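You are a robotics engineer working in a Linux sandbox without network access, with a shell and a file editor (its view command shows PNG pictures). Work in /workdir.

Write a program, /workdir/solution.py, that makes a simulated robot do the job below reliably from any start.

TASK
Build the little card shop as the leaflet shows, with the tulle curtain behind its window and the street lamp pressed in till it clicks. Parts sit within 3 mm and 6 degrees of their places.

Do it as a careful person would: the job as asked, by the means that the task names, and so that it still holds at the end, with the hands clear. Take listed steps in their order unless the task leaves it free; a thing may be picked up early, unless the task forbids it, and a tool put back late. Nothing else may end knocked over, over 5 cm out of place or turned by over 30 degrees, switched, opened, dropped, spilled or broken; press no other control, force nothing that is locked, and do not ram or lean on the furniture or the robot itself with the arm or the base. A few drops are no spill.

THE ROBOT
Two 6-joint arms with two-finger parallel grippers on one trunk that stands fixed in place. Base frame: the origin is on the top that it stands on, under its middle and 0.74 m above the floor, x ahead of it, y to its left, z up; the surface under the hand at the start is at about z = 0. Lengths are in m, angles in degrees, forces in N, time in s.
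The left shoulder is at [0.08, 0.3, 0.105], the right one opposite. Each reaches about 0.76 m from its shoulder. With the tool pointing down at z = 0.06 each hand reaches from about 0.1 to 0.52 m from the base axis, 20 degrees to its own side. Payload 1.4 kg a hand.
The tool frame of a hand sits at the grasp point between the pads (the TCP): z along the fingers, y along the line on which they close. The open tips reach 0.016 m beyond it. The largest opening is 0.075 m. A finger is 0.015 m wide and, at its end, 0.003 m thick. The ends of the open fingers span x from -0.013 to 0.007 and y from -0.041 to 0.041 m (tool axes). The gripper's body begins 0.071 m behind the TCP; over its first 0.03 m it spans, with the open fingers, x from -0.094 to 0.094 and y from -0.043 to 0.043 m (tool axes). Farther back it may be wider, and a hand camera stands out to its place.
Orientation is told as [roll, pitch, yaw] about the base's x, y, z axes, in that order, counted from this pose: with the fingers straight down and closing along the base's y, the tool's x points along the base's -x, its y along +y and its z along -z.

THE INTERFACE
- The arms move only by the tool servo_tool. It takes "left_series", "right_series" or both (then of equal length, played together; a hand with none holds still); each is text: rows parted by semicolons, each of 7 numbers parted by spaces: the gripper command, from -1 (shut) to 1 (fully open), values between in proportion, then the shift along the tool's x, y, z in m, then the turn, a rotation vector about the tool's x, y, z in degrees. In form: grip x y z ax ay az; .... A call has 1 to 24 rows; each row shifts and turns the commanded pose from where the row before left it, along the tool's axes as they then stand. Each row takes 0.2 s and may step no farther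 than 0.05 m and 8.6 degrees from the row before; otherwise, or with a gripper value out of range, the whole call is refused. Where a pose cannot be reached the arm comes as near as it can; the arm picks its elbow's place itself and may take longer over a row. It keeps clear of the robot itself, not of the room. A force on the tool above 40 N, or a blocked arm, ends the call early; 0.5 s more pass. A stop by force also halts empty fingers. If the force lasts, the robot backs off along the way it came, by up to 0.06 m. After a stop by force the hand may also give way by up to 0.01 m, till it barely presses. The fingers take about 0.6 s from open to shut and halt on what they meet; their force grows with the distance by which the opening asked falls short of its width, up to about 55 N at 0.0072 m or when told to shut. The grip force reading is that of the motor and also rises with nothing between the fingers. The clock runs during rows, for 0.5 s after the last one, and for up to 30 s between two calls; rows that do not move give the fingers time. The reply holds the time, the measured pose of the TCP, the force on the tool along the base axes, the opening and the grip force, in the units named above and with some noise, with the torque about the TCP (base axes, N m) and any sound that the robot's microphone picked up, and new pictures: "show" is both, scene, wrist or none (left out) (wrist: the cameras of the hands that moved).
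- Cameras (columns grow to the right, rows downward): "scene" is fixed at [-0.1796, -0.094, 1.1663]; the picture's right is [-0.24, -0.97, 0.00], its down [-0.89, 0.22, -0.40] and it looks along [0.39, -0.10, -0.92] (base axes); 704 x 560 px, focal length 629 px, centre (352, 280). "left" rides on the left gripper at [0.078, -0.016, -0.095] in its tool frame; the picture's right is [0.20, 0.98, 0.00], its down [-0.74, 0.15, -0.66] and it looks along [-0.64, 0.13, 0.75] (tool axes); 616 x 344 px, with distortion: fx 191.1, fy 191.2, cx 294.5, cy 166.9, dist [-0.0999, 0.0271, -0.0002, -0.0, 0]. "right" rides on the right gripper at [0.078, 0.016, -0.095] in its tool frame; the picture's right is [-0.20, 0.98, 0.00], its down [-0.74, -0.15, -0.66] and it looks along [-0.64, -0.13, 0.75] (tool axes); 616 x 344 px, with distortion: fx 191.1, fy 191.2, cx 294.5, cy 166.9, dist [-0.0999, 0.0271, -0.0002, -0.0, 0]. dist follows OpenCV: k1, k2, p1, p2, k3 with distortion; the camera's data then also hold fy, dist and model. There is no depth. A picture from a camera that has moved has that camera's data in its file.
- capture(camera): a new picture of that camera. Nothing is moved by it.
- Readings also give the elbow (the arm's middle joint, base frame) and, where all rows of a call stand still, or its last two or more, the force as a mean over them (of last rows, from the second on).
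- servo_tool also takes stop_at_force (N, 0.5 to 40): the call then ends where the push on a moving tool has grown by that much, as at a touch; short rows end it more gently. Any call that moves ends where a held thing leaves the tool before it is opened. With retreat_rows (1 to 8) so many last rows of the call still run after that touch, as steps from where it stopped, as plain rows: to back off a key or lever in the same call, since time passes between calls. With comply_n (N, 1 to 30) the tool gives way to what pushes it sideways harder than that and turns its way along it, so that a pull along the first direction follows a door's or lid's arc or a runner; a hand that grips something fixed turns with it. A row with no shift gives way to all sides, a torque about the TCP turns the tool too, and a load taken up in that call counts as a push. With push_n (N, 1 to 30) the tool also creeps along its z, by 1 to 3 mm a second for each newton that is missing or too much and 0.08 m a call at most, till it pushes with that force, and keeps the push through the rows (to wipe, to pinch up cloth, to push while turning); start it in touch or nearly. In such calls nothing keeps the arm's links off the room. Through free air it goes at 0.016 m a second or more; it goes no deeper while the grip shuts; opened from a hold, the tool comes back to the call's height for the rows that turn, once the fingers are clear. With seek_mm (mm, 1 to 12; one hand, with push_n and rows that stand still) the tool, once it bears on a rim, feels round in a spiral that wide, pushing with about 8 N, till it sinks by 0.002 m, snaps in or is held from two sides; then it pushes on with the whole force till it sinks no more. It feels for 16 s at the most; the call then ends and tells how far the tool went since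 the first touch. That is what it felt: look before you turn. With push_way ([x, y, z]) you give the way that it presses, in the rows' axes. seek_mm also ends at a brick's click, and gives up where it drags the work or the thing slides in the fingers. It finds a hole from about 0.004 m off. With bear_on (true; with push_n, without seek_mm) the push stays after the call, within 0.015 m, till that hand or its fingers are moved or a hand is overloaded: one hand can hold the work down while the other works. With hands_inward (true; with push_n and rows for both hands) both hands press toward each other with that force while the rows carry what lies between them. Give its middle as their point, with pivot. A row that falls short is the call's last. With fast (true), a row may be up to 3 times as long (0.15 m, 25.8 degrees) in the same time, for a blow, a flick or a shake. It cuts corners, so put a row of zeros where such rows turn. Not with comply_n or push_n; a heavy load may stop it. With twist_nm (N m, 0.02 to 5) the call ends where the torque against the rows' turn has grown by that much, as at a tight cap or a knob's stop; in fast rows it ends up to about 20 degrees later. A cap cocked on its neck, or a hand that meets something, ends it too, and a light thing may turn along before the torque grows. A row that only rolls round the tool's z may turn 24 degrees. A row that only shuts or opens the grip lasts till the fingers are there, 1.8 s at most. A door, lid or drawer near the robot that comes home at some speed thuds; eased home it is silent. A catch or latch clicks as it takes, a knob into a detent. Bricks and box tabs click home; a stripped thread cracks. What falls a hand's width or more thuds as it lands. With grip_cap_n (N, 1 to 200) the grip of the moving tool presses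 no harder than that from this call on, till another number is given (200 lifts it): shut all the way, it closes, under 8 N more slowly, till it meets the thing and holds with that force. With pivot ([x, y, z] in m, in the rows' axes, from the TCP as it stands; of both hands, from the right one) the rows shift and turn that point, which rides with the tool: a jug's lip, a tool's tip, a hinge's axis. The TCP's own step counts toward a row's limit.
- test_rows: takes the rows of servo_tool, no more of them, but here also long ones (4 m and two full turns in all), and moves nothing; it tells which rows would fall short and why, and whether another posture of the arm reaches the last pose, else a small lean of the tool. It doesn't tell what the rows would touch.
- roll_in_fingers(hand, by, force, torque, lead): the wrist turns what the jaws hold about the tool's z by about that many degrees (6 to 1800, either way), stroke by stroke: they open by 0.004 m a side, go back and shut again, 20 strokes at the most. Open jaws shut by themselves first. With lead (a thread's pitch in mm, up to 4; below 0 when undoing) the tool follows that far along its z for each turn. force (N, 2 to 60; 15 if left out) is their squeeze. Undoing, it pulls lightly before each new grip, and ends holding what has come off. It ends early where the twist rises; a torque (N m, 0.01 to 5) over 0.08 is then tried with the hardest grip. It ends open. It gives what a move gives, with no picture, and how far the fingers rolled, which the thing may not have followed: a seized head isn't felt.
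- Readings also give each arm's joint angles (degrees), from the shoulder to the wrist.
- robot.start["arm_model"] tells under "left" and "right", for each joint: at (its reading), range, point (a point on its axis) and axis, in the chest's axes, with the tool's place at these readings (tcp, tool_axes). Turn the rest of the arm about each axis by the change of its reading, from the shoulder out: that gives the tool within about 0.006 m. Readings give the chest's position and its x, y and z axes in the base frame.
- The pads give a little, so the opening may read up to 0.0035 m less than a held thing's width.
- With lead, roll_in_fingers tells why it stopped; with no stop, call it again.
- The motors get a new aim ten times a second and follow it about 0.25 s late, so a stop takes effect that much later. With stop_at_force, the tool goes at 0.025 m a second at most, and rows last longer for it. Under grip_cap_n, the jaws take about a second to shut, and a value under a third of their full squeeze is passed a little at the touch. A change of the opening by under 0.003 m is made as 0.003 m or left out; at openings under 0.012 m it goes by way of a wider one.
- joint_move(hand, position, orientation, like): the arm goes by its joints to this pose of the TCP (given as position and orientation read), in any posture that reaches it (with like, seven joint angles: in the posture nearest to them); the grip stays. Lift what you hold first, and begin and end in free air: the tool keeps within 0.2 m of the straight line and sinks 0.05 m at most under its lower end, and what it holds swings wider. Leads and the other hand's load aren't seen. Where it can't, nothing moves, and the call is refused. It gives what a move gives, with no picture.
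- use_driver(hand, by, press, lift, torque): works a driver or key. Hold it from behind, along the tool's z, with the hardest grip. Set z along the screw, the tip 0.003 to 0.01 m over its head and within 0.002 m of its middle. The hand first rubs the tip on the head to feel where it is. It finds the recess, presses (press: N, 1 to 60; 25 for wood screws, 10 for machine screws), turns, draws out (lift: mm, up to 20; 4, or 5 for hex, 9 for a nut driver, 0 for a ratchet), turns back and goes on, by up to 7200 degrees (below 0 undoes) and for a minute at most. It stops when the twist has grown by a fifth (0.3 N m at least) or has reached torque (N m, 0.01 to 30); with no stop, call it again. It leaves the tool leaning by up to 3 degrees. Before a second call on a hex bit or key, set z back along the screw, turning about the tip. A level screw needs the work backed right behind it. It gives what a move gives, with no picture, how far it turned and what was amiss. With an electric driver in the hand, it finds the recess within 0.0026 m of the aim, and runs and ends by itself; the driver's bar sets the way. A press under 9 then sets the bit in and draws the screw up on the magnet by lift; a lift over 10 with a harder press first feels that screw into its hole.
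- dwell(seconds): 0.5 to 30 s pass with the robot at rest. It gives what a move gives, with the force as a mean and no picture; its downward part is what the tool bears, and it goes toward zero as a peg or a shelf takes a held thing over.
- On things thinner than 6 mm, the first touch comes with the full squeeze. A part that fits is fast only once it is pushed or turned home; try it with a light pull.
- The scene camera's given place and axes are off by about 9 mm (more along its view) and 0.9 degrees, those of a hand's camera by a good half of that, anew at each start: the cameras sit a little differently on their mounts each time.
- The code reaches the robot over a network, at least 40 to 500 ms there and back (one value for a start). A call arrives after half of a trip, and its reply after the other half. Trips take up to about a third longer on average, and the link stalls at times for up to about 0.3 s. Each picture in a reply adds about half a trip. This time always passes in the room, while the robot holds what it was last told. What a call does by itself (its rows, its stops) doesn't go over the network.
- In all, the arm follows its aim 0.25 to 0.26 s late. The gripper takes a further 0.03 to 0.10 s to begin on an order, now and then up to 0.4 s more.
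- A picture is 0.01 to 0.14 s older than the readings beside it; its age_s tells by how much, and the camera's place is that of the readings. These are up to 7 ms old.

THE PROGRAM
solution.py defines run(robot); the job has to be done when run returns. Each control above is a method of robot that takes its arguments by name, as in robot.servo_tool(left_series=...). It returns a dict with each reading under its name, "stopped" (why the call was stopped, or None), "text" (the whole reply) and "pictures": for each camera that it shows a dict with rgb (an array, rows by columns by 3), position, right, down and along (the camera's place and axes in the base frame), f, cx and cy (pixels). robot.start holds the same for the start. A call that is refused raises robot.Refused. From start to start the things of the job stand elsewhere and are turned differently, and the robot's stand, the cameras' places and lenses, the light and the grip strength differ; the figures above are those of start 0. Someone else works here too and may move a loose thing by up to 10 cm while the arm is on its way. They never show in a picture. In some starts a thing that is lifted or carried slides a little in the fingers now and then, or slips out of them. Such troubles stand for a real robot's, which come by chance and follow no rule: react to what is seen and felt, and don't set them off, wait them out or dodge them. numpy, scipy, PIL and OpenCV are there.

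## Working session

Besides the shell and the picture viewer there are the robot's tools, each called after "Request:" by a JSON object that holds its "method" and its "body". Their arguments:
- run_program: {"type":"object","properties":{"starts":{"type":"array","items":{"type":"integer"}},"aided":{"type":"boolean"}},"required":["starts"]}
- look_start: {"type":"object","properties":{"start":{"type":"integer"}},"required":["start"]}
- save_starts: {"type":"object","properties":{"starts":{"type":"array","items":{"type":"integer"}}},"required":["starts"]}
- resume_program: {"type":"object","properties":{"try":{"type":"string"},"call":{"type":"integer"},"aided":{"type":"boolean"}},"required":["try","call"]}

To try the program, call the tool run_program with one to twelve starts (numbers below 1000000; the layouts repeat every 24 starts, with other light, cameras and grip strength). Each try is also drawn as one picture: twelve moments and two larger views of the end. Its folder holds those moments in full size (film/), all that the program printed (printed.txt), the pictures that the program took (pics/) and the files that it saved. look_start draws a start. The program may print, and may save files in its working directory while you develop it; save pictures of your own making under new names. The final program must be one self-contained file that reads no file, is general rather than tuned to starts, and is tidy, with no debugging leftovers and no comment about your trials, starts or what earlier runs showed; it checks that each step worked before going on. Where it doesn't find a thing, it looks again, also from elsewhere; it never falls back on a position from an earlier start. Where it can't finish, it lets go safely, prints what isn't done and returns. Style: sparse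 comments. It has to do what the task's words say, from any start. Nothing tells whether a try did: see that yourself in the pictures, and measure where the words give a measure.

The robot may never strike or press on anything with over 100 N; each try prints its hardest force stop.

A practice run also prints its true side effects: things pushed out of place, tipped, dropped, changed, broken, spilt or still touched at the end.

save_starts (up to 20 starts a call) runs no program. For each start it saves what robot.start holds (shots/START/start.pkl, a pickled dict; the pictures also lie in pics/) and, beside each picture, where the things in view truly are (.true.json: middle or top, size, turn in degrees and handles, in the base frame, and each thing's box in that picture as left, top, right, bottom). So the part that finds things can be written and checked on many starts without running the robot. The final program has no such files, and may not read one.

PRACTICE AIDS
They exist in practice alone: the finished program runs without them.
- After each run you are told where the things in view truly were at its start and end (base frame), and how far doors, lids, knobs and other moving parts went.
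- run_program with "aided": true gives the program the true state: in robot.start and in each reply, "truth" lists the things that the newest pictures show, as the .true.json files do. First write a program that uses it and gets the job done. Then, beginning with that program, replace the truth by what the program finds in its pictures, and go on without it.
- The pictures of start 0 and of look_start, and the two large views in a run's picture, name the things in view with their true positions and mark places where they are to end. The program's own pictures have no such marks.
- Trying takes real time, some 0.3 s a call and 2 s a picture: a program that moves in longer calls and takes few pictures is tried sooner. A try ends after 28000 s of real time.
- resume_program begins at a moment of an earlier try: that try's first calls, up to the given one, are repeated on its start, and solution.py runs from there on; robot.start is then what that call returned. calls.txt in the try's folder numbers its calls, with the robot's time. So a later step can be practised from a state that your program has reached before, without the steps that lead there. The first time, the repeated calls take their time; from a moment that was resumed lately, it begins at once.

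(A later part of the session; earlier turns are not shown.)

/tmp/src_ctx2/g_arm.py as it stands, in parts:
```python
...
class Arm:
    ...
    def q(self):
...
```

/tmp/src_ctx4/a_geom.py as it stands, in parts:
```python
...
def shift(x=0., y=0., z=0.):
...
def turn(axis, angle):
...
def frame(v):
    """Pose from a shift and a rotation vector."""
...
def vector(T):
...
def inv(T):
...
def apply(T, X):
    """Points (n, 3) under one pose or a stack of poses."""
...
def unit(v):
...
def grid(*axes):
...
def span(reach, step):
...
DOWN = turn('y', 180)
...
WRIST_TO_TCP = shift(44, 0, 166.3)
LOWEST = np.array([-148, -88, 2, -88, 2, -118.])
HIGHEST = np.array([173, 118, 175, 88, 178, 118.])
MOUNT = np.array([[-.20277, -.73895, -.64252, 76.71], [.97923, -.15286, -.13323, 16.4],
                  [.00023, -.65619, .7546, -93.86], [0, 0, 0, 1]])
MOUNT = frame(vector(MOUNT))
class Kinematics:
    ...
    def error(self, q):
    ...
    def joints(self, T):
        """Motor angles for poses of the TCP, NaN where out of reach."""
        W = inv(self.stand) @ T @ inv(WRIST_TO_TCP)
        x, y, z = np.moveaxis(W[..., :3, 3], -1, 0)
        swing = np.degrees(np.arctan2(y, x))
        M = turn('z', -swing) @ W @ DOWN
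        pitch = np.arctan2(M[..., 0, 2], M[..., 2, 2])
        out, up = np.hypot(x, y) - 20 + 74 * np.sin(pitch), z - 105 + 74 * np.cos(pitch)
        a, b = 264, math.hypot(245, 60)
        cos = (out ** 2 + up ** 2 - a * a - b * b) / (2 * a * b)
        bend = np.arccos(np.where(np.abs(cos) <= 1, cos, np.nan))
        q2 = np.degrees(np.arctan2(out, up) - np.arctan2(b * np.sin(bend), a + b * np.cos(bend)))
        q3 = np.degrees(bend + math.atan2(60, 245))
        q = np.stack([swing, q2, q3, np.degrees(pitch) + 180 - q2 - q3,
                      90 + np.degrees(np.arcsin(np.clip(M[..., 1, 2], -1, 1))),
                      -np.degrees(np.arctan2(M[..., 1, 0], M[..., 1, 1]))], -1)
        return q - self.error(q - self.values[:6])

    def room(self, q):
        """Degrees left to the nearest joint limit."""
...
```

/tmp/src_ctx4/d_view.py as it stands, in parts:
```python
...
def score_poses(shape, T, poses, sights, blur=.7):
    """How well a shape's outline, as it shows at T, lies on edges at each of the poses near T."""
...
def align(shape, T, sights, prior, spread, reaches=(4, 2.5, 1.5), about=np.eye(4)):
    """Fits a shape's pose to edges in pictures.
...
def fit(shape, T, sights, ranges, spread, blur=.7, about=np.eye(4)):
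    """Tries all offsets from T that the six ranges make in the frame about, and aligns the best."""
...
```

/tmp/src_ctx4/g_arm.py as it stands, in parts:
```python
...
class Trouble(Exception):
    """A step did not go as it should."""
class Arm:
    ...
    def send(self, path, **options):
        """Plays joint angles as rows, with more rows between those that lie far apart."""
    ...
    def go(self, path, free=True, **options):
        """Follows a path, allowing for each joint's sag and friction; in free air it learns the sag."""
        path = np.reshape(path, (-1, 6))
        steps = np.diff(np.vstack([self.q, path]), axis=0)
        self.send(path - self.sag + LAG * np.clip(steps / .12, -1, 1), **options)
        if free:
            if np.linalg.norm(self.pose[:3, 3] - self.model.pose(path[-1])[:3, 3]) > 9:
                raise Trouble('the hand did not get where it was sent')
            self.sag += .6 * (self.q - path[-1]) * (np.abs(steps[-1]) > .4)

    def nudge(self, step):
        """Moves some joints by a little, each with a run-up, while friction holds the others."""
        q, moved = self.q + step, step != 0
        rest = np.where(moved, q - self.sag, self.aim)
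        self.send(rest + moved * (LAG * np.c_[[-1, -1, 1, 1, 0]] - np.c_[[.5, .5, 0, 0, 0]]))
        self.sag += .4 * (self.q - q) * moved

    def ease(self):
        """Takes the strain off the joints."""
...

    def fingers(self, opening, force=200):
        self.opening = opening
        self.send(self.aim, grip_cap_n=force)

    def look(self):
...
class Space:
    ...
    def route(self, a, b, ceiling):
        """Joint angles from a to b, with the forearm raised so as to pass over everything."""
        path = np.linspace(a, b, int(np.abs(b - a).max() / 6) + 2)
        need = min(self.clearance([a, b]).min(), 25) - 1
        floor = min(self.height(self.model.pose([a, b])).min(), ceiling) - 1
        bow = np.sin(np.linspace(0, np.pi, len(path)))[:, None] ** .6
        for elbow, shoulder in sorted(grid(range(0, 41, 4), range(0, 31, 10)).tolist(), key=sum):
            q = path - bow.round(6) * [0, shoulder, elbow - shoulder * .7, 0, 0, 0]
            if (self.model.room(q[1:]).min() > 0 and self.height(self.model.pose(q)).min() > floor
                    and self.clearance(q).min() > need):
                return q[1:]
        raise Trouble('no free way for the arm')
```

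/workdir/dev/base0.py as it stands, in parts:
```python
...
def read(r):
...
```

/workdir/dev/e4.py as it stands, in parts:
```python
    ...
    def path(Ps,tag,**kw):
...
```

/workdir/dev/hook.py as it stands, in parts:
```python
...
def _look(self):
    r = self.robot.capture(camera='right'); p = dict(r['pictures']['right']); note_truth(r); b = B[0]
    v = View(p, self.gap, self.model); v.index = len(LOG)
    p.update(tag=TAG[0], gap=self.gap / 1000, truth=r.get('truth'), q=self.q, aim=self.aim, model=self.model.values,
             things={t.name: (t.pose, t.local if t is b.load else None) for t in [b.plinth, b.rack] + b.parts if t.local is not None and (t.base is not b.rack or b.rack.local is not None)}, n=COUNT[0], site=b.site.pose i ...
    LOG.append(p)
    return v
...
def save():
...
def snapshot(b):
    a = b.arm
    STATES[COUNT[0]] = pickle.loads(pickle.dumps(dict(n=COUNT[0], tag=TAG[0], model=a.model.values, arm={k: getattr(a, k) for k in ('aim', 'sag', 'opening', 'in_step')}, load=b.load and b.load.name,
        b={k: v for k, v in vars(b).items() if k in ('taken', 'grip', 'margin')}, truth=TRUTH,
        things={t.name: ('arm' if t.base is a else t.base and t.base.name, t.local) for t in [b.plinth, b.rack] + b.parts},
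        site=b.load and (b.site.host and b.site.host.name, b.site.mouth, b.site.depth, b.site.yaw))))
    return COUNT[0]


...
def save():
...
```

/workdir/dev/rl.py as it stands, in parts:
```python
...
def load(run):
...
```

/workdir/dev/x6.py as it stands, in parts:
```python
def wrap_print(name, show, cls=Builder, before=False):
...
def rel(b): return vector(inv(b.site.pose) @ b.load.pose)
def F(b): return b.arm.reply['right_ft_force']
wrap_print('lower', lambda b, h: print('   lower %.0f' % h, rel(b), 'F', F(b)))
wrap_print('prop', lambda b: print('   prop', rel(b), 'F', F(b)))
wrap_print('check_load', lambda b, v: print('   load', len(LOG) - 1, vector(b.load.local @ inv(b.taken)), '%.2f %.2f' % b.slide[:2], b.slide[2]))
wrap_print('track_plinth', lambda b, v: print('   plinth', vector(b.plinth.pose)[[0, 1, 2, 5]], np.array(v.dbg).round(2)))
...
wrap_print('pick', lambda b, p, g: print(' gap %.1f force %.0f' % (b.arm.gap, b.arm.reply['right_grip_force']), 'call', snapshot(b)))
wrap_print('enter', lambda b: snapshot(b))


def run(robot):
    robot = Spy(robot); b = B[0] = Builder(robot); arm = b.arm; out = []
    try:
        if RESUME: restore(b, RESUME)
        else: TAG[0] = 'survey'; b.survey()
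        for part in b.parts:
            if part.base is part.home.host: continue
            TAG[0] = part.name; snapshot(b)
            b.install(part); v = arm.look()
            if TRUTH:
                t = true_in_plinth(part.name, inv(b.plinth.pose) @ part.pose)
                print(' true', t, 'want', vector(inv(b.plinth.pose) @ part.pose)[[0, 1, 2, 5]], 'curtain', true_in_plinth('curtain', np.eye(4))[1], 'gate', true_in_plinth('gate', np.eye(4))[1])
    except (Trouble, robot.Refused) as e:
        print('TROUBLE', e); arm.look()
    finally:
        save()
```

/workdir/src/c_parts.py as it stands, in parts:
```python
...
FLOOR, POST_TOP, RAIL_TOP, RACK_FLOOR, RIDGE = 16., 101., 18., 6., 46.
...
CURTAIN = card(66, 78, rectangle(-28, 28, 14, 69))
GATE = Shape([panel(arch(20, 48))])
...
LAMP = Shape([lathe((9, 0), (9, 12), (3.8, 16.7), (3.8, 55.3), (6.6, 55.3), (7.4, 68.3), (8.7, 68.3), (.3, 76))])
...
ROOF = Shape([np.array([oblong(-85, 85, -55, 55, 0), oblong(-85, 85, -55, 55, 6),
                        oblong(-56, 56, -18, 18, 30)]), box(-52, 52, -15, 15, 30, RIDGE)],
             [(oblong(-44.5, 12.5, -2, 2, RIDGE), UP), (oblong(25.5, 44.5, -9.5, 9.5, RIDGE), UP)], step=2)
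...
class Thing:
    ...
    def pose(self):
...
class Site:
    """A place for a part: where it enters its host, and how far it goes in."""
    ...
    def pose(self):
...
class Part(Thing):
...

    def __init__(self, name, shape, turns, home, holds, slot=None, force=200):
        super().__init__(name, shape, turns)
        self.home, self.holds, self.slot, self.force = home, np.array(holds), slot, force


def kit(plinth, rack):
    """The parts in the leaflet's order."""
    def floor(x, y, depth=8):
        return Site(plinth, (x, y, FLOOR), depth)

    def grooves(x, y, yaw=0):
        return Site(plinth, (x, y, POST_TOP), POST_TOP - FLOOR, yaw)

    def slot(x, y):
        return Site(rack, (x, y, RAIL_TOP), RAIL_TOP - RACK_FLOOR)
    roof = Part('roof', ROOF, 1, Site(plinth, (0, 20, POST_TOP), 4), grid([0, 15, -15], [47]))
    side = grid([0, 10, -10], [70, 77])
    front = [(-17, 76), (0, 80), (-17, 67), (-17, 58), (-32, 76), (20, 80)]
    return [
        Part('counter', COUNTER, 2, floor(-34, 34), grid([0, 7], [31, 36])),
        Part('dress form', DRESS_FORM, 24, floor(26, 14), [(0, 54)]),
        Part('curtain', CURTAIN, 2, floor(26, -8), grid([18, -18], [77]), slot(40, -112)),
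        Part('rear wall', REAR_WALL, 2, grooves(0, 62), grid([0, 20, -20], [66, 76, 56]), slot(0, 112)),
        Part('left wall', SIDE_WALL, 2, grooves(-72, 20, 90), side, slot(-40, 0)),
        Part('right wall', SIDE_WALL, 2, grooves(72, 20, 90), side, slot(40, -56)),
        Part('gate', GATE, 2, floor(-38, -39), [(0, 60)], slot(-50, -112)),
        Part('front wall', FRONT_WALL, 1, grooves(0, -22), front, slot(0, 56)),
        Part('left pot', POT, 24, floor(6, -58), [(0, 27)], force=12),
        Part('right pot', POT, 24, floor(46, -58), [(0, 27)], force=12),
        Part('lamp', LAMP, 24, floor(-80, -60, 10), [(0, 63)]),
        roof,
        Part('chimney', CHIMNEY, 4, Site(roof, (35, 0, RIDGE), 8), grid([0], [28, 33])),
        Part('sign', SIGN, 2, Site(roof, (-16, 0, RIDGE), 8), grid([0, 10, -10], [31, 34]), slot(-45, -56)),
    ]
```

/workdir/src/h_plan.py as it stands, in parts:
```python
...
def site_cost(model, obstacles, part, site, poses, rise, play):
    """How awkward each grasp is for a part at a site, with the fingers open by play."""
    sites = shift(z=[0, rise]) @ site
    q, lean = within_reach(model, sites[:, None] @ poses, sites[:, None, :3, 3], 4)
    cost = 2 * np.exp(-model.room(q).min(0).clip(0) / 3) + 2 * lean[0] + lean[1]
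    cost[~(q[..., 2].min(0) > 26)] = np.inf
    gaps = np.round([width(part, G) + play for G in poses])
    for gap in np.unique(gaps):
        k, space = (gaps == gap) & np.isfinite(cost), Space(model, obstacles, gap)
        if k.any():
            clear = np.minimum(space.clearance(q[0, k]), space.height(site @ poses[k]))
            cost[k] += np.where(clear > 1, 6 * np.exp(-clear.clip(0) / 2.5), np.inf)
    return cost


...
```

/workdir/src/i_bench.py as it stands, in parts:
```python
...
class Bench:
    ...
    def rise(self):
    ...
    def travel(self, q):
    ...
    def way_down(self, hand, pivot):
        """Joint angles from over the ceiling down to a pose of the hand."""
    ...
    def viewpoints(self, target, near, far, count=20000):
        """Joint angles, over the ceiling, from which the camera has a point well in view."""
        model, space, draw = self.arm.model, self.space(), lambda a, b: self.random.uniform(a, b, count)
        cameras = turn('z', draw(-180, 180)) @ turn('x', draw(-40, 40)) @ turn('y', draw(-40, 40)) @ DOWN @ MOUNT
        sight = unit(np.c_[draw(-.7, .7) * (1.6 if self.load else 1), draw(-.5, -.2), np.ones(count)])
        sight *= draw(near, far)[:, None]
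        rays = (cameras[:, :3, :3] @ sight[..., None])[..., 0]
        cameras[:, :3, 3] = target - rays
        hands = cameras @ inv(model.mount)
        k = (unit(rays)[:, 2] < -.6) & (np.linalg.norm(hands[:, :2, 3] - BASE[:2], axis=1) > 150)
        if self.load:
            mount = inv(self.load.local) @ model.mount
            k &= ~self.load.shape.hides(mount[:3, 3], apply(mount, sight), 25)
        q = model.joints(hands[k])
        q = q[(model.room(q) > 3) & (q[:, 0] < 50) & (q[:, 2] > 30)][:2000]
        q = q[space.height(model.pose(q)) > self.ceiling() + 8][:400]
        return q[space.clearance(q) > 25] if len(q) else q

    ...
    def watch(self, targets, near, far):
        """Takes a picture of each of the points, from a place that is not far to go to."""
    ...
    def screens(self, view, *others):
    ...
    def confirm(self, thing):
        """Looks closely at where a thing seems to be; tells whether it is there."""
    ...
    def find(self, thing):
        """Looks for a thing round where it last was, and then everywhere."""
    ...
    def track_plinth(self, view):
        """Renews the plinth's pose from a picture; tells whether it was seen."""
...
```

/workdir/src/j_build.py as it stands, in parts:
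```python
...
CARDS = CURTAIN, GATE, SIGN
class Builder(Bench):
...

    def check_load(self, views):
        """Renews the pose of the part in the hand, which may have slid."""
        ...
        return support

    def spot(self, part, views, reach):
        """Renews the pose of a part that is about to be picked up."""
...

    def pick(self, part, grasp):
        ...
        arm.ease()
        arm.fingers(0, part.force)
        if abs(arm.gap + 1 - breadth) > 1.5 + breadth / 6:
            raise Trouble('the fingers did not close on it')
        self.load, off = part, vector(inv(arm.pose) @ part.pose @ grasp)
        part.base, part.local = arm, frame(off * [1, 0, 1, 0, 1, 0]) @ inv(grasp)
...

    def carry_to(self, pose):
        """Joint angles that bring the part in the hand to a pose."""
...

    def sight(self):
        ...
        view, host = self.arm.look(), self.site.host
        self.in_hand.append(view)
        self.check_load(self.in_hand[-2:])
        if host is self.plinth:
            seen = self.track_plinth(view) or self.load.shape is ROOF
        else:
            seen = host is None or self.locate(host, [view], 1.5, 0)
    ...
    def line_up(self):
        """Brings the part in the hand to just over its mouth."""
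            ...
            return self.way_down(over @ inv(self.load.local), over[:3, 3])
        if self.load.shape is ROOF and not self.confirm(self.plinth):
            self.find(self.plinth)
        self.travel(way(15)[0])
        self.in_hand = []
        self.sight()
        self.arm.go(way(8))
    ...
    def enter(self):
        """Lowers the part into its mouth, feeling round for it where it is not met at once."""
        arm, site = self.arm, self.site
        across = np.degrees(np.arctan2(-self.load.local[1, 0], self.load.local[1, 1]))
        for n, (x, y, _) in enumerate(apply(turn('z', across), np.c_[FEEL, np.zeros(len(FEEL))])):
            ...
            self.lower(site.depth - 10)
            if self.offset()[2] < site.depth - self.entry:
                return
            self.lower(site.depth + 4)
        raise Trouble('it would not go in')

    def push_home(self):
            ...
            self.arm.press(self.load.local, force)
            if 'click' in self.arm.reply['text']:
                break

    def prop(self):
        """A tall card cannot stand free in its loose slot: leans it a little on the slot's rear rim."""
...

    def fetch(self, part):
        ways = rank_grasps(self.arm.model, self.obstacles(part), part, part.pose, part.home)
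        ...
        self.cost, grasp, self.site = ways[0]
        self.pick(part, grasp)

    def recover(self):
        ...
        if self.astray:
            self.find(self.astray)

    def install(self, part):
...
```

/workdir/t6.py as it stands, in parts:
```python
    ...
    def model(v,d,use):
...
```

```bash
cd /workdir; python - <<'E'
def sub(p,a,b,n=1):
    s=open(p).read();assert a in s,(p,a);open(p,'w').write(s.replace(a,b) if n==0 else s.replace(a,b,n))
sub('src/a_geom.py',"LOWEST = np.array([-148, -88, 2,","LOWEST = np.array([-148, -88, 27,")
sub('src/a_geom.py',"np.where(np.abs(cos) <= 1, cos, np.nan)","np.where(np.abs(cos) < 1.01, cos.clip(-1, 1), np.nan)")
sub('src/h_plan.py',"    cost[~(q[..., 2].min(0) > 26)] = np.inf\n","    cost[np.isnan(q).any((0, 2))] = np.inf\n")
sub('src/g_arm.py',"""[:3, 3]) > 9:
                raise Trouble('the hand did not get where it was sent')
            self.sag += .6 * (self.q - path[-1]) * (np.abs(steps[-1]) > .4)
""","""[:3, 3]) > 15:
                raise Trouble('the hand did not get where it was sent')
            self.learn(self.q - path[-1], .6 * (np.abs(steps[-1]) > .4))

    def learn(self, error, gain):
        \"\"\"Adds to the sag, but not what a nearly straight elbow makes of a tiny error in reach.\"\"\"
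        straight = np.clip((60 - self.q[2]) / 20, 0, 1)
        self.sag = self.sag + gain * (error - straight * error[2] * np.array([0, -.5, 1, -.5, 0, 0]))
""")
sub('src/g_arm.py',"self.sag += .4 * (self.q - q) * moved","self.learn(self.q - q, .4 * moved)")
sub('src/g_arm.py',"if (self.model.room(q[1:]).min() > 0 and","if (self.model.room(q[1:]).min() > min(self.model.room(a), 0) and")
sub('src/c_parts.py',", force=12","",0)
sub('src/c_parts.py',", slot=None, force=200):",", slot=None):")
sub('src/c_parts.py',"self.home, self.holds, self.slot, self.force = home, np.array(holds), slot, force","self.home, self.holds, self.slot = home, np.array(holds), slot")
sub('src/c_parts.py',"""    def floor(x, y, depth=8):
        return Site(plinth, (x, y, FLOOR), depth)""","""    def floor(x, y):
        return Site(plinth, (x, y, FLOOR), 8)""")
sub('src/c_parts.py',"floor(-80, -60, 10)","floor(-80, -60)")
sub('src/c_parts.py',"Site(plinth, (0, 20, POST_TOP), 4)","Site(plinth, (0, 20, POST_TOP), 6)")
sub('src/g_arm.py',"""    def fingers(self, opening, force=200):
        self.opening = opening
        self.send(self.aim, grip_cap_n=force)""","""    def fingers(self, opening):
        self.opening = opening
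        self.send(self.aim)""")
sub('src/i_bench.py',"""        cameras = turn('z', draw(-180, 180)) @ turn('x', draw(-40, 40)) @ turn('y', draw(-40, 40)) @ DOWN @ MOUNT
        sight = unit(np.c_[draw(-.7, .7) * (1.6 if self.load else 1), draw(-.5, -.2), np.ones(count)])
""","""        lean, wide = (20, 1.2) if self.load else (40, .7)
        cameras = turn('z', draw(-180, 180)) @ turn('x', draw(-lean, lean)) @ turn('y', draw(-lean, lean)) @ DOWN @ MOUNT
        sight = unit(np.c_[draw(-wide, wide), draw(-.5, -.2), np.ones(count)])
""")
p='src/j_build.py';s=open(p).read()
a=s.index('    def check_load');b=s.index('    def spot')
s=s[:a]+'''    def take(self, part, grasp):
        """Notes how a part lies in the fingers that have just closed on it, and how it shows there."""
        arm, racked = self.arm, part.base is self.rack
        off = vector(inv(arm.pose) @ part.pose @ grasp)
        self.load, self.grip = part, arm.gap
        part.base, part.local = arm, frame(off * [1, 0, 1, 0, 1, 0]) @ inv(grasp)
        view, lean = arm.look(), 1 if part.round else .15
        self.shown, _ = fit(part.shape, part.local, [(view, view.hand, self.screens(view, part))],
                            (span(3, .5), span(1, .5), 0, 0, 0, 0), (2, .6, .15, lean + .3, lean, .3),
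                            about=shift(*grasp[:3, 3]) @ inv(frame([0, 0, 0, *vector(part.local)[3:]])))
        if not racked:
            part.local = self.shown

    def check_load(self, views):
        """Follows the part in the hand where it has slid or turned between the pads."""
        part, sights = self.load, [(view, view.hand, self.screens(view, self.load)) for view in views]
        slides = grid(span(6, .75), 0, np.arange(-3, 9, .75), 0, span(7, 1), 0)
        scores = score_poses(part.shape, self.shown, frame(slides) @ self.shown, sights)
        still = scores[(np.abs(slides) < .1).all(1)][0]
        scores -= .012 * np.linalg.norm(slides, axis=1)
        self.slide = still, scores.max(), slides[scores.argmax()][[0, 2, 4]]
        if scores.max() > still + .08:
            slid = frame(slides[scores.argmax()]) @ self.shown
            slid, _ = align(part.shape, slid, sights, slid, (.5, .1, .5, .1, .5, .1), (2, 1.5), inv(slid))
            part.local, self.shown = slid @ inv(self.shown) @ part.local, slid

'''+s[b:]
a=s.index('        self.load, off = part');b=s.index('    def carry_to')
s=s[:a]+'''        self.take(part, grasp)
        arm.go(arm.model.joints(straight(arm.pose, shift(z=16) @ arm.pose, 4)))
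        self.rise()
        self.check_load([arm.look()])

'''+s[b:]
s=s.replace("arm.fingers(0, part.force)","arm.fingers(0)")
s=s.replace('''        self.in_hand.append(view)
        self.check_load(self.in_hand[-2:])
        if host is self.plinth:
            seen = self.track_plinth(view) or self.load.shape is ROOF
''','''        self.check_load([view])
        if host is self.plinth:
            seen = self.load.shape is ROOF or self.track_plinth(view)
''')
s=s.replace('''        if self.load.shape is ROOF and not self.confirm(self.plinth):
            self.find(self.plinth)
''','').replace("        self.in_hand = []\n","")
s=s.replace('''        across = np''','''        enough = 4.3 if self.load.shape in (ROOF, LAMP) else 5.2 if site.depth < 10 else 6.3
        across = np''').replace("site.depth - self.entry","site.depth - enough")
s=s.replace("        raise Trouble('it would not go in')","        self.astray = site.host\n        raise Trouble('it would not go in')")
s=s.replace("if 'click' in self.arm.reply['text']:","if any(word in self.arm.reply['text'] for word in ('snap', 'click')):")
a=s.index('    def prop');b=s.index('    def fetch')
s=s[:a]+'''    def steady(self, part, side):
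        """Stands a tall card up in its loose slot, with the fingers round its top edge.

        Swung right over, its foot goes to the slot's other side (1: the rear). Swung back, it
        then rests almost upright on that side's rim.
        """
        arm, slot = self.arm, part.home.pose @ shift(z=part.home.depth)
        arm.fingers(8)
        hand = inv(slot) @ arm.pose
        height = part.shape.high[2] - part.home.depth - 9
        hand[2, 3] += height - apply(hand, [(0, 0, 15)])[0, 2]

        def stroke(y, repeats):
            for _ in range(repeats):
                now = inv(slot) @ arm.pose
                if (y - now[1, 3]) * np.sign(y) > .4:
                    goal = slot @ shift(y=y - hand[1, 3]) @ hand
                    poses = straight(arm.pose, goal, 2)
                    arm.go([self.joints(T, T[:3, 3]) for T in poses], free=False)
        arm.go(self.joints(slot @ hand, slot[:3, 3]), free=False)
        play = .75 + (arm.gap - 3) / 2
        stroke(-side * (play + height * .2 + .5), 2)
        stroke(side * (play - 1), 1)
        stroke(side * (play + height * .025), 3)
        arm.fingers(18)

    def release(self):
        part = self.load
        self.arm.ease()
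        self.arm.ease()
        self.arm.fingers(8 if part.shape in CARDS else self.grip + 10)
        self.load, part.base, part.local = None, self.site.host, self.site.local

    def set_in(self):
        part = self.load
        self.line_up()
        self.enter()
        self.push_home()
        self.release()
        if part.shape in (CURTAIN, GATE):
            self.steady(part, 1 if part.shape is CURTAIN else -1)
        self.rise()

    def preview(self, grasp):
        """Looks at the plinth from where the hand will bring the roof, which then hides it."""
        over = self.site.pose @ shift(z=30)
        self.travel(self.way_down(over @ grasp, over[:3, 3])[0])
        if not self.track_plinth(self.arm.look()):
            self.astray = self.plinth
            raise Trouble('the plinth is not where it was')

'''+s[b:]
s=s.replace('''        self.pick(part, grasp)
''','''        if part.shape is ROOF:
            self.preview(grasp)
        self.pick(part, grasp)
''')
s=s.replace("self.find(self.astray)","self.find(self.astray.base or self.astray)")
open(p,'w').write(s)

p='dev/x6.py';s=open(p).read()
s=s.replace("wrap_print('prop', lambda b: print('   prop', rel(b), 'F', F(b)))","wrap_print('steady', lambda b, p, s: print('   steady', (inv(p.home.pose) @ b.arm.pose)[:3, 3], 'F', F(b)))")
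s=s.replace("vector(b.load.local @ inv(b.taken)), ","")
s=s.replace("wrap_print('enter'","wrap_print('take', lambda b, p, g: print('   take', vector(b.shown @ g), vector(p.local @ g)))\nwrap_print('enter'")
s=s.replace("b.install(part); v = arm.look()","b.install(part); TAG[0] = 'after ' + part.name; v = arm.look(); b.watch([part.pose[:3, 3] + [0, 0, 30]], 170, 240)")
s=s.replace("        save()","        save(); OUT.close()")
s=s.replace("except (Trouble, robot.Refused) as e:\n        print('TROUBLE', e); arm.look()","except (Trouble, robot.Refused) as e:\n        print('TROUBLE', e); arm.look()\n    except Exception:\n        import traceback; print('CRASH', traceback.format_exc())")
s=s.replace("def run(robot):\n","def run(robot):\n    global OUT; OUT = open('dev.txt', 'w')\n")
s="\nimport builtins\ndef print(*a): builtins.print(*a, file=OUT, flush=True)\n"+s
open(p,'w').write(s)
sub('dev/hook.py',"('taken', 'grip', 'margin')","('shown', 'grip', 'margin')")
sub('dev/hook.py',"site=b.site.pose if b.load else None","site=b.site.pose if b.load else None, shown=getattr(b, 'shown', None)")
E
./mk.sh dev/hook.py dev/x6.py; grep -n "part.home.pose" src/j_build.py
```

```text
1658 solution.py
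165:        arm, slot = self.arm, part.home.pose @ shift(z=part.home.depth)
```

```bash
cd /workdir && ls && wc -l src/*.py dev/*.py && cat mk.sh && cat dev/x6.py && cat dev/hook.py
```

```text
dev
kin0.py
mk.sh
pics
runs
shots
solution.py
src
start0
t1.py
t2.py
t3.py
t4.py
t5.py
t6.py
t7.py
t8.py
t9.py
v
   161 src/a_geom.py
   109 src/b_shape.py
   157 src/c_parts.py
   159 src/d_view.py
   142 src/e_board.py
    60 src/e_search.py
    28 src/f_calib.py
   172 src/g_arm.py
    46 src/h_plan.py
   242 src/i_bench.py
   245 src/j_build.py
    62 dev/base0.py
   115 dev/cam0.py
    32 dev/d9.py
    26 dev/e1.py
    52 dev/e2.py
    25 dev/e3.py
    31 dev/e4.py
    47 dev/e5.py
    91 dev/hook.py
    45 dev/lib.py
     5 dev/resume.py
    50 dev/rl.py
    11 dev/sheet.py
    41 dev/x1.py
    62 dev/x2.py
    21 dev/x3.py
    45 dev/x4.py
    11 dev/x5.py
    46 dev/x6.py
  2339 total
#!/bin/bash
cd /workdir; cat src/[a-y]_*.py "$@" > solution.py; python -c "import solution" && wc -l solution.py

import builtins
def print(*a): builtins.print(*a, file=OUT, flush=True)

def wrap_print(name, show, cls=Builder, before=False):
    f = getattr(cls, name)
    def g(self, *a, **k):
        if before: show(self, *a)
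        r = f(self, *a, **k)
        if not before: show(self, *a)
        return r
    setattr(cls, name, g)
def rel(b): return vector(inv(b.site.pose) @ b.load.pose)
def F(b): return b.arm.reply['right_ft_force']
wrap_print('lower', lambda b, h: print('   lower %.0f' % h, rel(b), 'F', F(b)))
wrap_print('steady', lambda b, p, s: print('   steady', (inv(p.home.pose) @ b.arm.pose)[:3, 3], 'F', F(b)))
wrap_print('check_load', lambda b, v: print('   load', len(LOG) - 1, '%.2f %.2f' % b.slide[:2], b.slide[2]))
wrap_print('track_plinth', lambda b, v: print('   plinth', vector(b.plinth.pose)[[0, 1, 2, 5]], np.array(v.dbg).round(2)))
wrap_print('locate', lambda b, t, *a: print('   locate', t.name, len(LOG) - 1, '%.2f' % b.support, vector(t.pose)[[0, 1, 2, 5]]))
wrap_print('search', lambda b, t, *a: print('   search', t.name, '%.2f %.2f' % b.found))
wrap_print('press', lambda a, p, f: print('   press', f, rel(B[0]), 'F', F(B[0])), Arm)
wrap_print('pick', lambda b, p, g: print('==', p.name, 'cost %.1f' % b.cost, 'tilt %.0f' % np.degrees(np.arcsin(g[2, 0])), g[:3, 3], 'pic', len(LOG), 'call', COUNT[0]), before=True)
wrap_print('pick', lambda b, p, g: print(' gap %.1f force %.0f' % (b.arm.gap, b.arm.reply['right_grip_force']), 'call', snapshot(b)))
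wrap_print('take', lambda b, p, g: print('   take', vector(b.shown @ g), vector(p.local @ g)))
wrap_print('enter', lambda b: snapshot(b))


def run(robot):
    global OUT; OUT = open('dev.txt', 'w')
    robot = Spy(robot); b = B[0] = Builder(robot); arm = b.arm; out = []
    try:
        if RESUME: restore(b, RESUME)
        else: TAG[0] = 'survey'; b.survey()
        for part in b.parts:
            if part.base is part.home.host: continue
            TAG[0] = part.name; snapshot(b)
            b.install(part); TAG[0] = 'after ' + part.name; v = arm.look(); b.watch([part.pose[:3, 3] + [0, 0, 30]], 170, 240)
            if TRUTH:
                t = true_in_plinth(part.name, inv(b.plinth.pose) @ part.pose)
                print(' true', t, 'want', vector(inv(b.plinth.pose) @ part.pose)[[0, 1, 2, 5]], 'curtain', true_in_plinth('curtain', np.eye(4))[1], 'gate', true_in_plinth('gate', np.eye(4))[1])
    except (Trouble, robot.Refused) as e:
        print('TROUBLE', e); arm.look()
    except Exception:
        import traceback; print('CRASH', traceback.format_exc())
    finally:
        save(); OUT.close()


# ================================================================ dev
import pickle, time
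np.set_printoptions(precision=2, suppress=True, linewidth=170)
LOG = []; TAG = ['']; TRUTH = {}
NAMES = {'counter': 'little shop counter', 'dress form': 'little dress form', 'lamp': 'little street lamp', 'roof': 'lattice roof',
         'chimney': 'brick chimney', 'left pot': 'little rose pot', 'right pot': 'little rose pot', 'curtain': 'tulle curtain',
         'rear wall': 'striped rear wall', 'left wall': 'short side wall', 'right wall': 'short side wall', 'gate': 'arched gate',
         'front wall': 'shop front wall', 'sign': 'roof sign', 'plinth': 'shop plinth'}
B = [None]


def note_truth(r):
    d = {}
    for t in r.get('truth') or []:
        T = shift(t['centre'][0] * 1000, t['centre'][1] * 1000, t['foot_top_z'][0] * 1000) @ turn('z', t['yaw'])
        if not any(np.linalg.norm(T - U) < 3 for U, _ in d.get(t['name'], [])):
            d.setdefault(t['name'], []).append((T, t))
    TRUTH.update(d)
    return d


def _look(self):
    r = self.robot.capture(camera='right'); p = dict(r['pictures']['right']); note_truth(r); b = B[0]
    v = View(p, self.gap, self.model); v.index = len(LOG)
    p.update(tag=TAG[0], gap=self.gap / 1000, truth=r.get('truth'), q=self.q, aim=self.aim, model=self.model.values,
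             things={t.name: (t.pose, t.local if t is b.load else None) for t in [b.plinth, b.rack] + b.parts if t.local is not None and (t.base is not b.rack or b.rack.local is not None)}, n=COUNT[0], site=b.site.pose if b.load else None, shown=getattr(b, 'shown', None))
    LOG.append(p)
    return v
Arm.look = _look


def save():
    pickle.dump(LOG, open('log.pkl', 'wb'))


def true_in_plinth(name, near=None):
    P = TRUTH['shop plinth'][0][0]
    l = [(vector(inv(P) @ T)[[0, 1, 2, 5]], t['tilt']) for T, t in TRUTH.get(NAMES[name], [])]
    return l if near is None or not l else min(l, key=lambda x: np.linalg.norm(x[0][:2] - near[:2, 3]))


def extra(r):
    return [l[:230] for l in r['text'].split('\n') if not l.startswith(('left', 'chest', 'right_', 't:', 'truth', 'right joints'))]


CALLS = []; STATES = {}; RESUME = None; COUNT = [0]


class Spy:
    def __init__(self, robot): self._r = robot
    def __getattr__(self, k):
        f = getattr(self._r, k)
        if k not in ('servo_tool', 'capture', 'joint_move', 'dwell'): return f
        def g(**kw):
            COUNT[0] += 1
            r = f(**kw)
            if k != 'capture':
                CALLS.append(dict(n=COUNT[0], kind=k, tag=TAG[0], t=r['t'], force=r['right_ft_force'], torque=r['right_wrist_torque'], gap=r['right_finger_gap'], extra=extra(r), stopped=r['stopped'],
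                                  joints=r['right_joint angles'], opts={a: v for a, v in kw.items() if a != 'right_series'}))
                if r['stopped'] or CALLS[-1]['extra']: print('   !! call', COUNT[0], r['stopped'], CALLS[-1]['extra'])
            return r
        return g


_send = Arm.send
def _send2(self, path, **o):
    _send(self, path, **o); CALLS[-1].update(aim=self.aim.copy(), q=self.q.copy(), sag=self.sag.copy())
Arm.send = _send2


def snapshot(b):
    a = b.arm
    STATES[COUNT[0]] = pickle.loads(pickle.dumps(dict(n=COUNT[0], tag=TAG[0], model=a.model.values, arm={k: getattr(a, k) for k in ('aim', 'sag', 'opening', 'in_step')}, load=b.load and b.load.name,
        b={k: v for k, v in vars(b).items() if k in ('shown', 'grip', 'margin')}, truth=TRUTH,
        things={t.name: ('arm' if t.base is a else t.base and t.base.name, t.local) for t in [b.plinth, b.rack] + b.parts},
        site=b.load and (b.site.host and b.site.host.name, b.site.mouth, b.site.depth, b.site.yaw))))
    return COUNT[0]


def restore(b, S):
    a = b.arm; a.model = Kinematics(S['model']); vars(a).update(S['arm']); vars(b).update(S['b']); COUNT[0] = S['n']; TRUTH.update(S['truth'])
    by = {t.name: t for t in [b.plinth, b.rack] + b.parts}; by['arm'] = a; by[None] = None
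    for n, (base, local) in S['things'].items(): by[n].base, by[n].local = by[base], local
    if S['site']: b.site = Site(by[S['site'][0]], *S['site'][1:])
    b.load = by[S['load']]; b.in_hand = []


def save():
    pickle.dump(LOG, open('log.pkl', 'wb')); pickle.dump((CALLS, STATES), open('calls.pkl', 'wb'))
```

```bash
cd /workdir && cat src/j_build.py
```

```text
# ---------------------------------------------------------------- building

FEEL = [(0, 0), (0, 0), (1.6, 0), (-1.6, 0), (0, 1.4), (0, -1.4), (3.2, 0), (-3.2, 0),
        (1.6, 1.4), (-1.6, -1.4), (-1.6, 1.4), (1.6, -1.4), (4.8, 0), (-4.8, 0)]
CARDS = CURTAIN, GATE, SIGN


class Builder(Bench):
    """Picks parts up and sets them in; site is where the part in the hand is to go."""

    def take(self, part, grasp):
        """Notes how a part lies in the fingers that have just closed on it, and how it shows there."""
        arm, racked = self.arm, part.base is self.rack
        off = vector(inv(arm.pose) @ part.pose @ grasp)
        self.load, self.grip = part, arm.gap
        part.base, part.local = arm, frame(off * [1, 0, 1, 0, 1, 0]) @ inv(grasp)
        view, lean = arm.look(), 1 if part.round else .15
        self.shown, _ = fit(part.shape, part.local, [(view, view.hand, self.screens(view, part))],
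                            (span(3, .5), span(1, .5), 0, 0, 0, 0), (2, .6, .15, lean + .3, lean, .3),
                            about=shift(*grasp[:3, 3]) @ inv(frame([0, 0, 0, *vector(part.local)[3:]])))
        if not racked:
            part.local = self.shown

    def check_load(self, views):
        """Follows the part in the hand where it has slid or turned between the pads."""
        part, sights = self.load, [(view, view.hand, self.screens(view, self.load)) for view in views]
        slides = grid(span(6, .75), 0, np.arange(-3, 9, .75), 0, span(7, 1), 0)
        scores = score_poses(part.shape, self.shown, frame(slides) @ self.shown, sights)
        still = scores[(np.abs(slides) < .1).all(1)][0]
        scores -= .012 * np.linalg.norm(slides, axis=1)
        self.slide = still, scores.max(), slides[scores.argmax()][[0, 2, 4]]
        if scores.max() > still + .08:
            slid = frame(slides[scores.argmax()]) @ self.shown
            slid, _ = align(part.shape, slid, sights, slid, (.5, .1, .5, .1, .5, .1), (2, 1.5), inv(slid))
            part.local, self.shown = slid @ inv(self.shown) @ part.local, slid

    def spot(self, part, views, reach):
        """Renews the pose of a part that is about to be picked up."""
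        thing = part.base or part
        if not self.locate(thing, views, reach if thing is part else 1.5, reach if thing is part else 0):
            self.astray = thing
            raise Trouble(f'the {thing.name} is not where it was')

    def pick(self, part, grasp):
        arm, breadth = self.arm, width(part, grasp)
        arm.opening = breadth + 20
        over = shift(z=part.shape.high[2] - grasp[2, 3] + 26)
        self.travel(self.way_down(over @ part.pose @ grasp, part.pose[:3, 3])[0])
        views = [arm.look()]
        self.spot(part, views, 9)
        arm.go(self.way_down(over @ part.pose @ grasp, part.pose[:3, 3]))
        views.append(arm.look())
        self.spot(part, views, 4.5)
        hand = part.pose @ grasp
        arm.go(arm.model.joints(straight(arm.pose, arm.model.pose(self.joints(hand, hand[:3, 3])))), stop_at_force=15)
        arm.ease()
        arm.fingers(0)
        if abs(arm.gap + 1 - breadth) > 1.5 + breadth / 6:
            raise Trouble('the fingers did not close on it')
        self.take(part, grasp)
        arm.go(arm.model.joints(straight(arm.pose, shift(z=16) @ arm.pose, 4)))
        self.rise()
        self.check_load([arm.look()])

    def carry_to(self, pose):
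        """Joint angles that bring the part in the hand to a pose."""
        return self.joints(pose @ inv(self.load.local), pose[:3, 3])

    def sight(self):
        """Renews the poses of the part in the hand and of what it goes into."""
        view, host = self.arm.look(), self.site.host
        self.check_load([view])
        if host is self.plinth:
            seen = self.load.shape is ROOF or self.track_plinth(view)
        else:
            seen = host is None or self.locate(host, [view], 1.5, 0)
        if not seen:
            self.astray = host.base or host
            raise Trouble(f'the {host.name} is not where it was')

    def line_up(self):
        """Brings the part in the hand to just over its mouth."""
        def way(height):
            over = self.site.pose @ shift(z=self.site.depth + height)
            return self.way_down(over @ inv(self.load.local), over[:3, 3])
        self.travel(way(15)[0])
        self.sight()
        self.arm.go(way(8))
        self.sight()

    def landing(self, mouth):
        """Where the shoulder alone would set the load down.

        Gives the other joints' errors there, the same in mm, the shoulder's turn, and its turn per mm.
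        """
        model, q, part = self.arm.model, self.arm.q.copy(), self.load
        J = model.jacobian(q, part.local)
        for _ in range(3):
            miss = vector(inv(mouth) @ model.pose(q) @ part.local)
            q[1] -= miss[2] / J[2, 1]
        used = [0, 1, 3] if part.round else [0, 1, 3, 5]
        rows = [0, 1, 2, 5][:len(used)]
        error = np.zeros(6)
        error[used] = np.linalg.solve(J[rows][:, used], miss[rows])
        error[1] = 0
        lever = np.hypot(J[0], J[1]) + np.abs(np.radians(J[5])) * part.shape.high[0]
        return error, np.abs(error) * lever, q[1] - self.arm.q[1], -1 / J[2, 1]

    def take_aim(self, mouth):
        for within in np.linspace(.3, .6, 8):
            error, size, *_ = self.landing(mouth)
            if size.max() < within:
                break
            self.arm.nudge(-error * (size >= within))

    def offset(self):
        """Where the part in the hand is against its seat."""
        return (inv(self.site.pose) @ self.load.pose)[:3, 3]

    def lower(self, height, **options):
        """Moves the part in the hand straight to a height above its seat."""
        x, y, now = self.offset()
        heights = np.linspace(now, height, int(abs(now - height) / 5) + 3)[1:]
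        self.arm.go([self.carry_to(self.site.pose @ shift(x, y, h)) for h in heights], free=False, **options)

    def enter(self):
        """Lowers the part into its mouth, feeling round for it where it is not met at once."""
        arm, site = self.arm, self.site
        enough = 4.3 if self.load.shape in (ROOF, LAMP) else 5.2 if site.depth < 10 else 6.3
        across = np.degrees(np.arctan2(-self.load.local[1, 0], self.load.local[1, 1]))
        for n, (x, y, _) in enumerate(apply(turn('z', across), np.c_[FEEL, np.zeros(len(FEEL))])):
            arm.ease()
            mouth = site.pose @ shift(x, y, site.depth)
            arm.go(self.carry_to(mouth) - [0, 4 * self.landing(mouth)[3], 0, 0, 0, 0])
            arm.ease()
            if n % 3 == 0:
                self.sight()
                mouth = site.pose @ shift(x, y, site.depth)
            self.take_aim(mouth)
            *_, drop, per_mm = self.landing(mouth)
            arm.dip(drop + 4 * per_mm)
            self.lower(site.depth - 10)
            if self.offset()[2] < site.depth - enough:
                return
            self.lower(site.depth + 4)
        self.astray = site.host
        raise Trouble('it would not go in')

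    def push_home(self):
        if self.site.depth > 10:
            self.lower(-3, stop_at_force=18)
        for force in (8, 14, 20, 26, 32) if self.load.shape is LAMP else (6,):
            self.arm.press(self.load.local, force)
            if any(word in self.arm.reply['text'] for word in ('snap', 'click')):
                break

    def steady(self, part, side):
        """Stands a tall card up in its loose slot, with the fingers round its top edge.

        Swung right over, its foot goes to the slot's other side (1: the rear). Swung back, it
        then rests almost upright on that side's rim.
        """
        arm, slot = self.arm, part.home.pose @ shift(z=part.home.depth)
        arm.fingers(8)
        hand = inv(slot) @ arm.pose
        height = part.shape.high[2] - part.home.depth - 9
        hand[2, 3] += height - apply(hand, [(0, 0, 15)])[0, 2]

        def stroke(y, repeats):
            for _ in range(repeats):
                now = inv(slot) @ arm.pose
                if (y - now[1, 3]) * np.sign(y) > .4:
                    goal = slot @ shift(y=y - hand[1, 3]) @ hand
                    poses = straight(arm.pose, goal, 2)
                    arm.go([self.joints(T, T[:3, 3]) for T in poses], free=False)
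        arm.go(self.joints(slot @ hand, slot[:3, 3]), free=False)
        play = .75 + (arm.gap - 3) / 2
        stroke(-side * (play + height * .2 + .5), 2)
        stroke(side * (play - 1), 1)
        stroke(side * (play + height * .025), 3)
        arm.fingers(18)

    def release(self):
        part = self.load
        self.arm.ease()
        self.arm.ease()
        self.arm.fingers(8 if part.shape in CARDS else self.grip + 10)
        self.load, part.base, part.local = None, self.site.host, self.site.local

    def set_in(self):
        part = self.load
        self.line_up()
        self.enter()
        self.push_home()
        self.release()
        if part.shape in (CURTAIN, GATE):
            self.steady(part, 1 if part.shape is CURTAIN else -1)
        self.rise()

    def preview(self, grasp):
        """Looks at the plinth from where the hand will bring the roof, which then hides it."""
        over = self.site.pose @ shift(z=30)
        self.travel(self.way_down(over @ grasp, over[:3, 3])[0])
        if not self.track_plinth(self.arm.look()):
            self.astray = self.plinth
            raise Trouble('the plinth is not where it was')

    def fetch(self, part):
        ways = rank_grasps(self.arm.model, self.obstacles(part), part, part.pose, part.home)
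        if not ways:
            raise Trouble('no grasp will do')
        self.cost, grasp, self.site = ways[0]
        if part.shape is ROOF:
            self.preview(grasp)
        self.pick(part, grasp)

    def recover(self):
        """Gets the hand clear after trouble, and looks for what has gone astray."""
        arm, part = self.arm, self.load
        arm.ease()
        if part and arm.gap < self.grip / 2:
            part.put(level(part.pose, 0))
            self.load, self.astray = None, part
        if not self.load and arm.opening == 0:
            arm.fingers(arm.gap + 10)
        self.rise()
        if self.astray:
            self.find(self.astray.base or self.astray)

    def install(self, part):
        self.astray = None
        for attempt in range(4):
            try:
                if attempt:
                    self.recover()
                self.astray = None
                if not self.load:
                    self.fetch(part)
                self.set_in()
                return
            except Trouble as trouble:
                print(f'{part.name}: {trouble}')
        raise Trouble(f'the {part.name} could not be set in')
```

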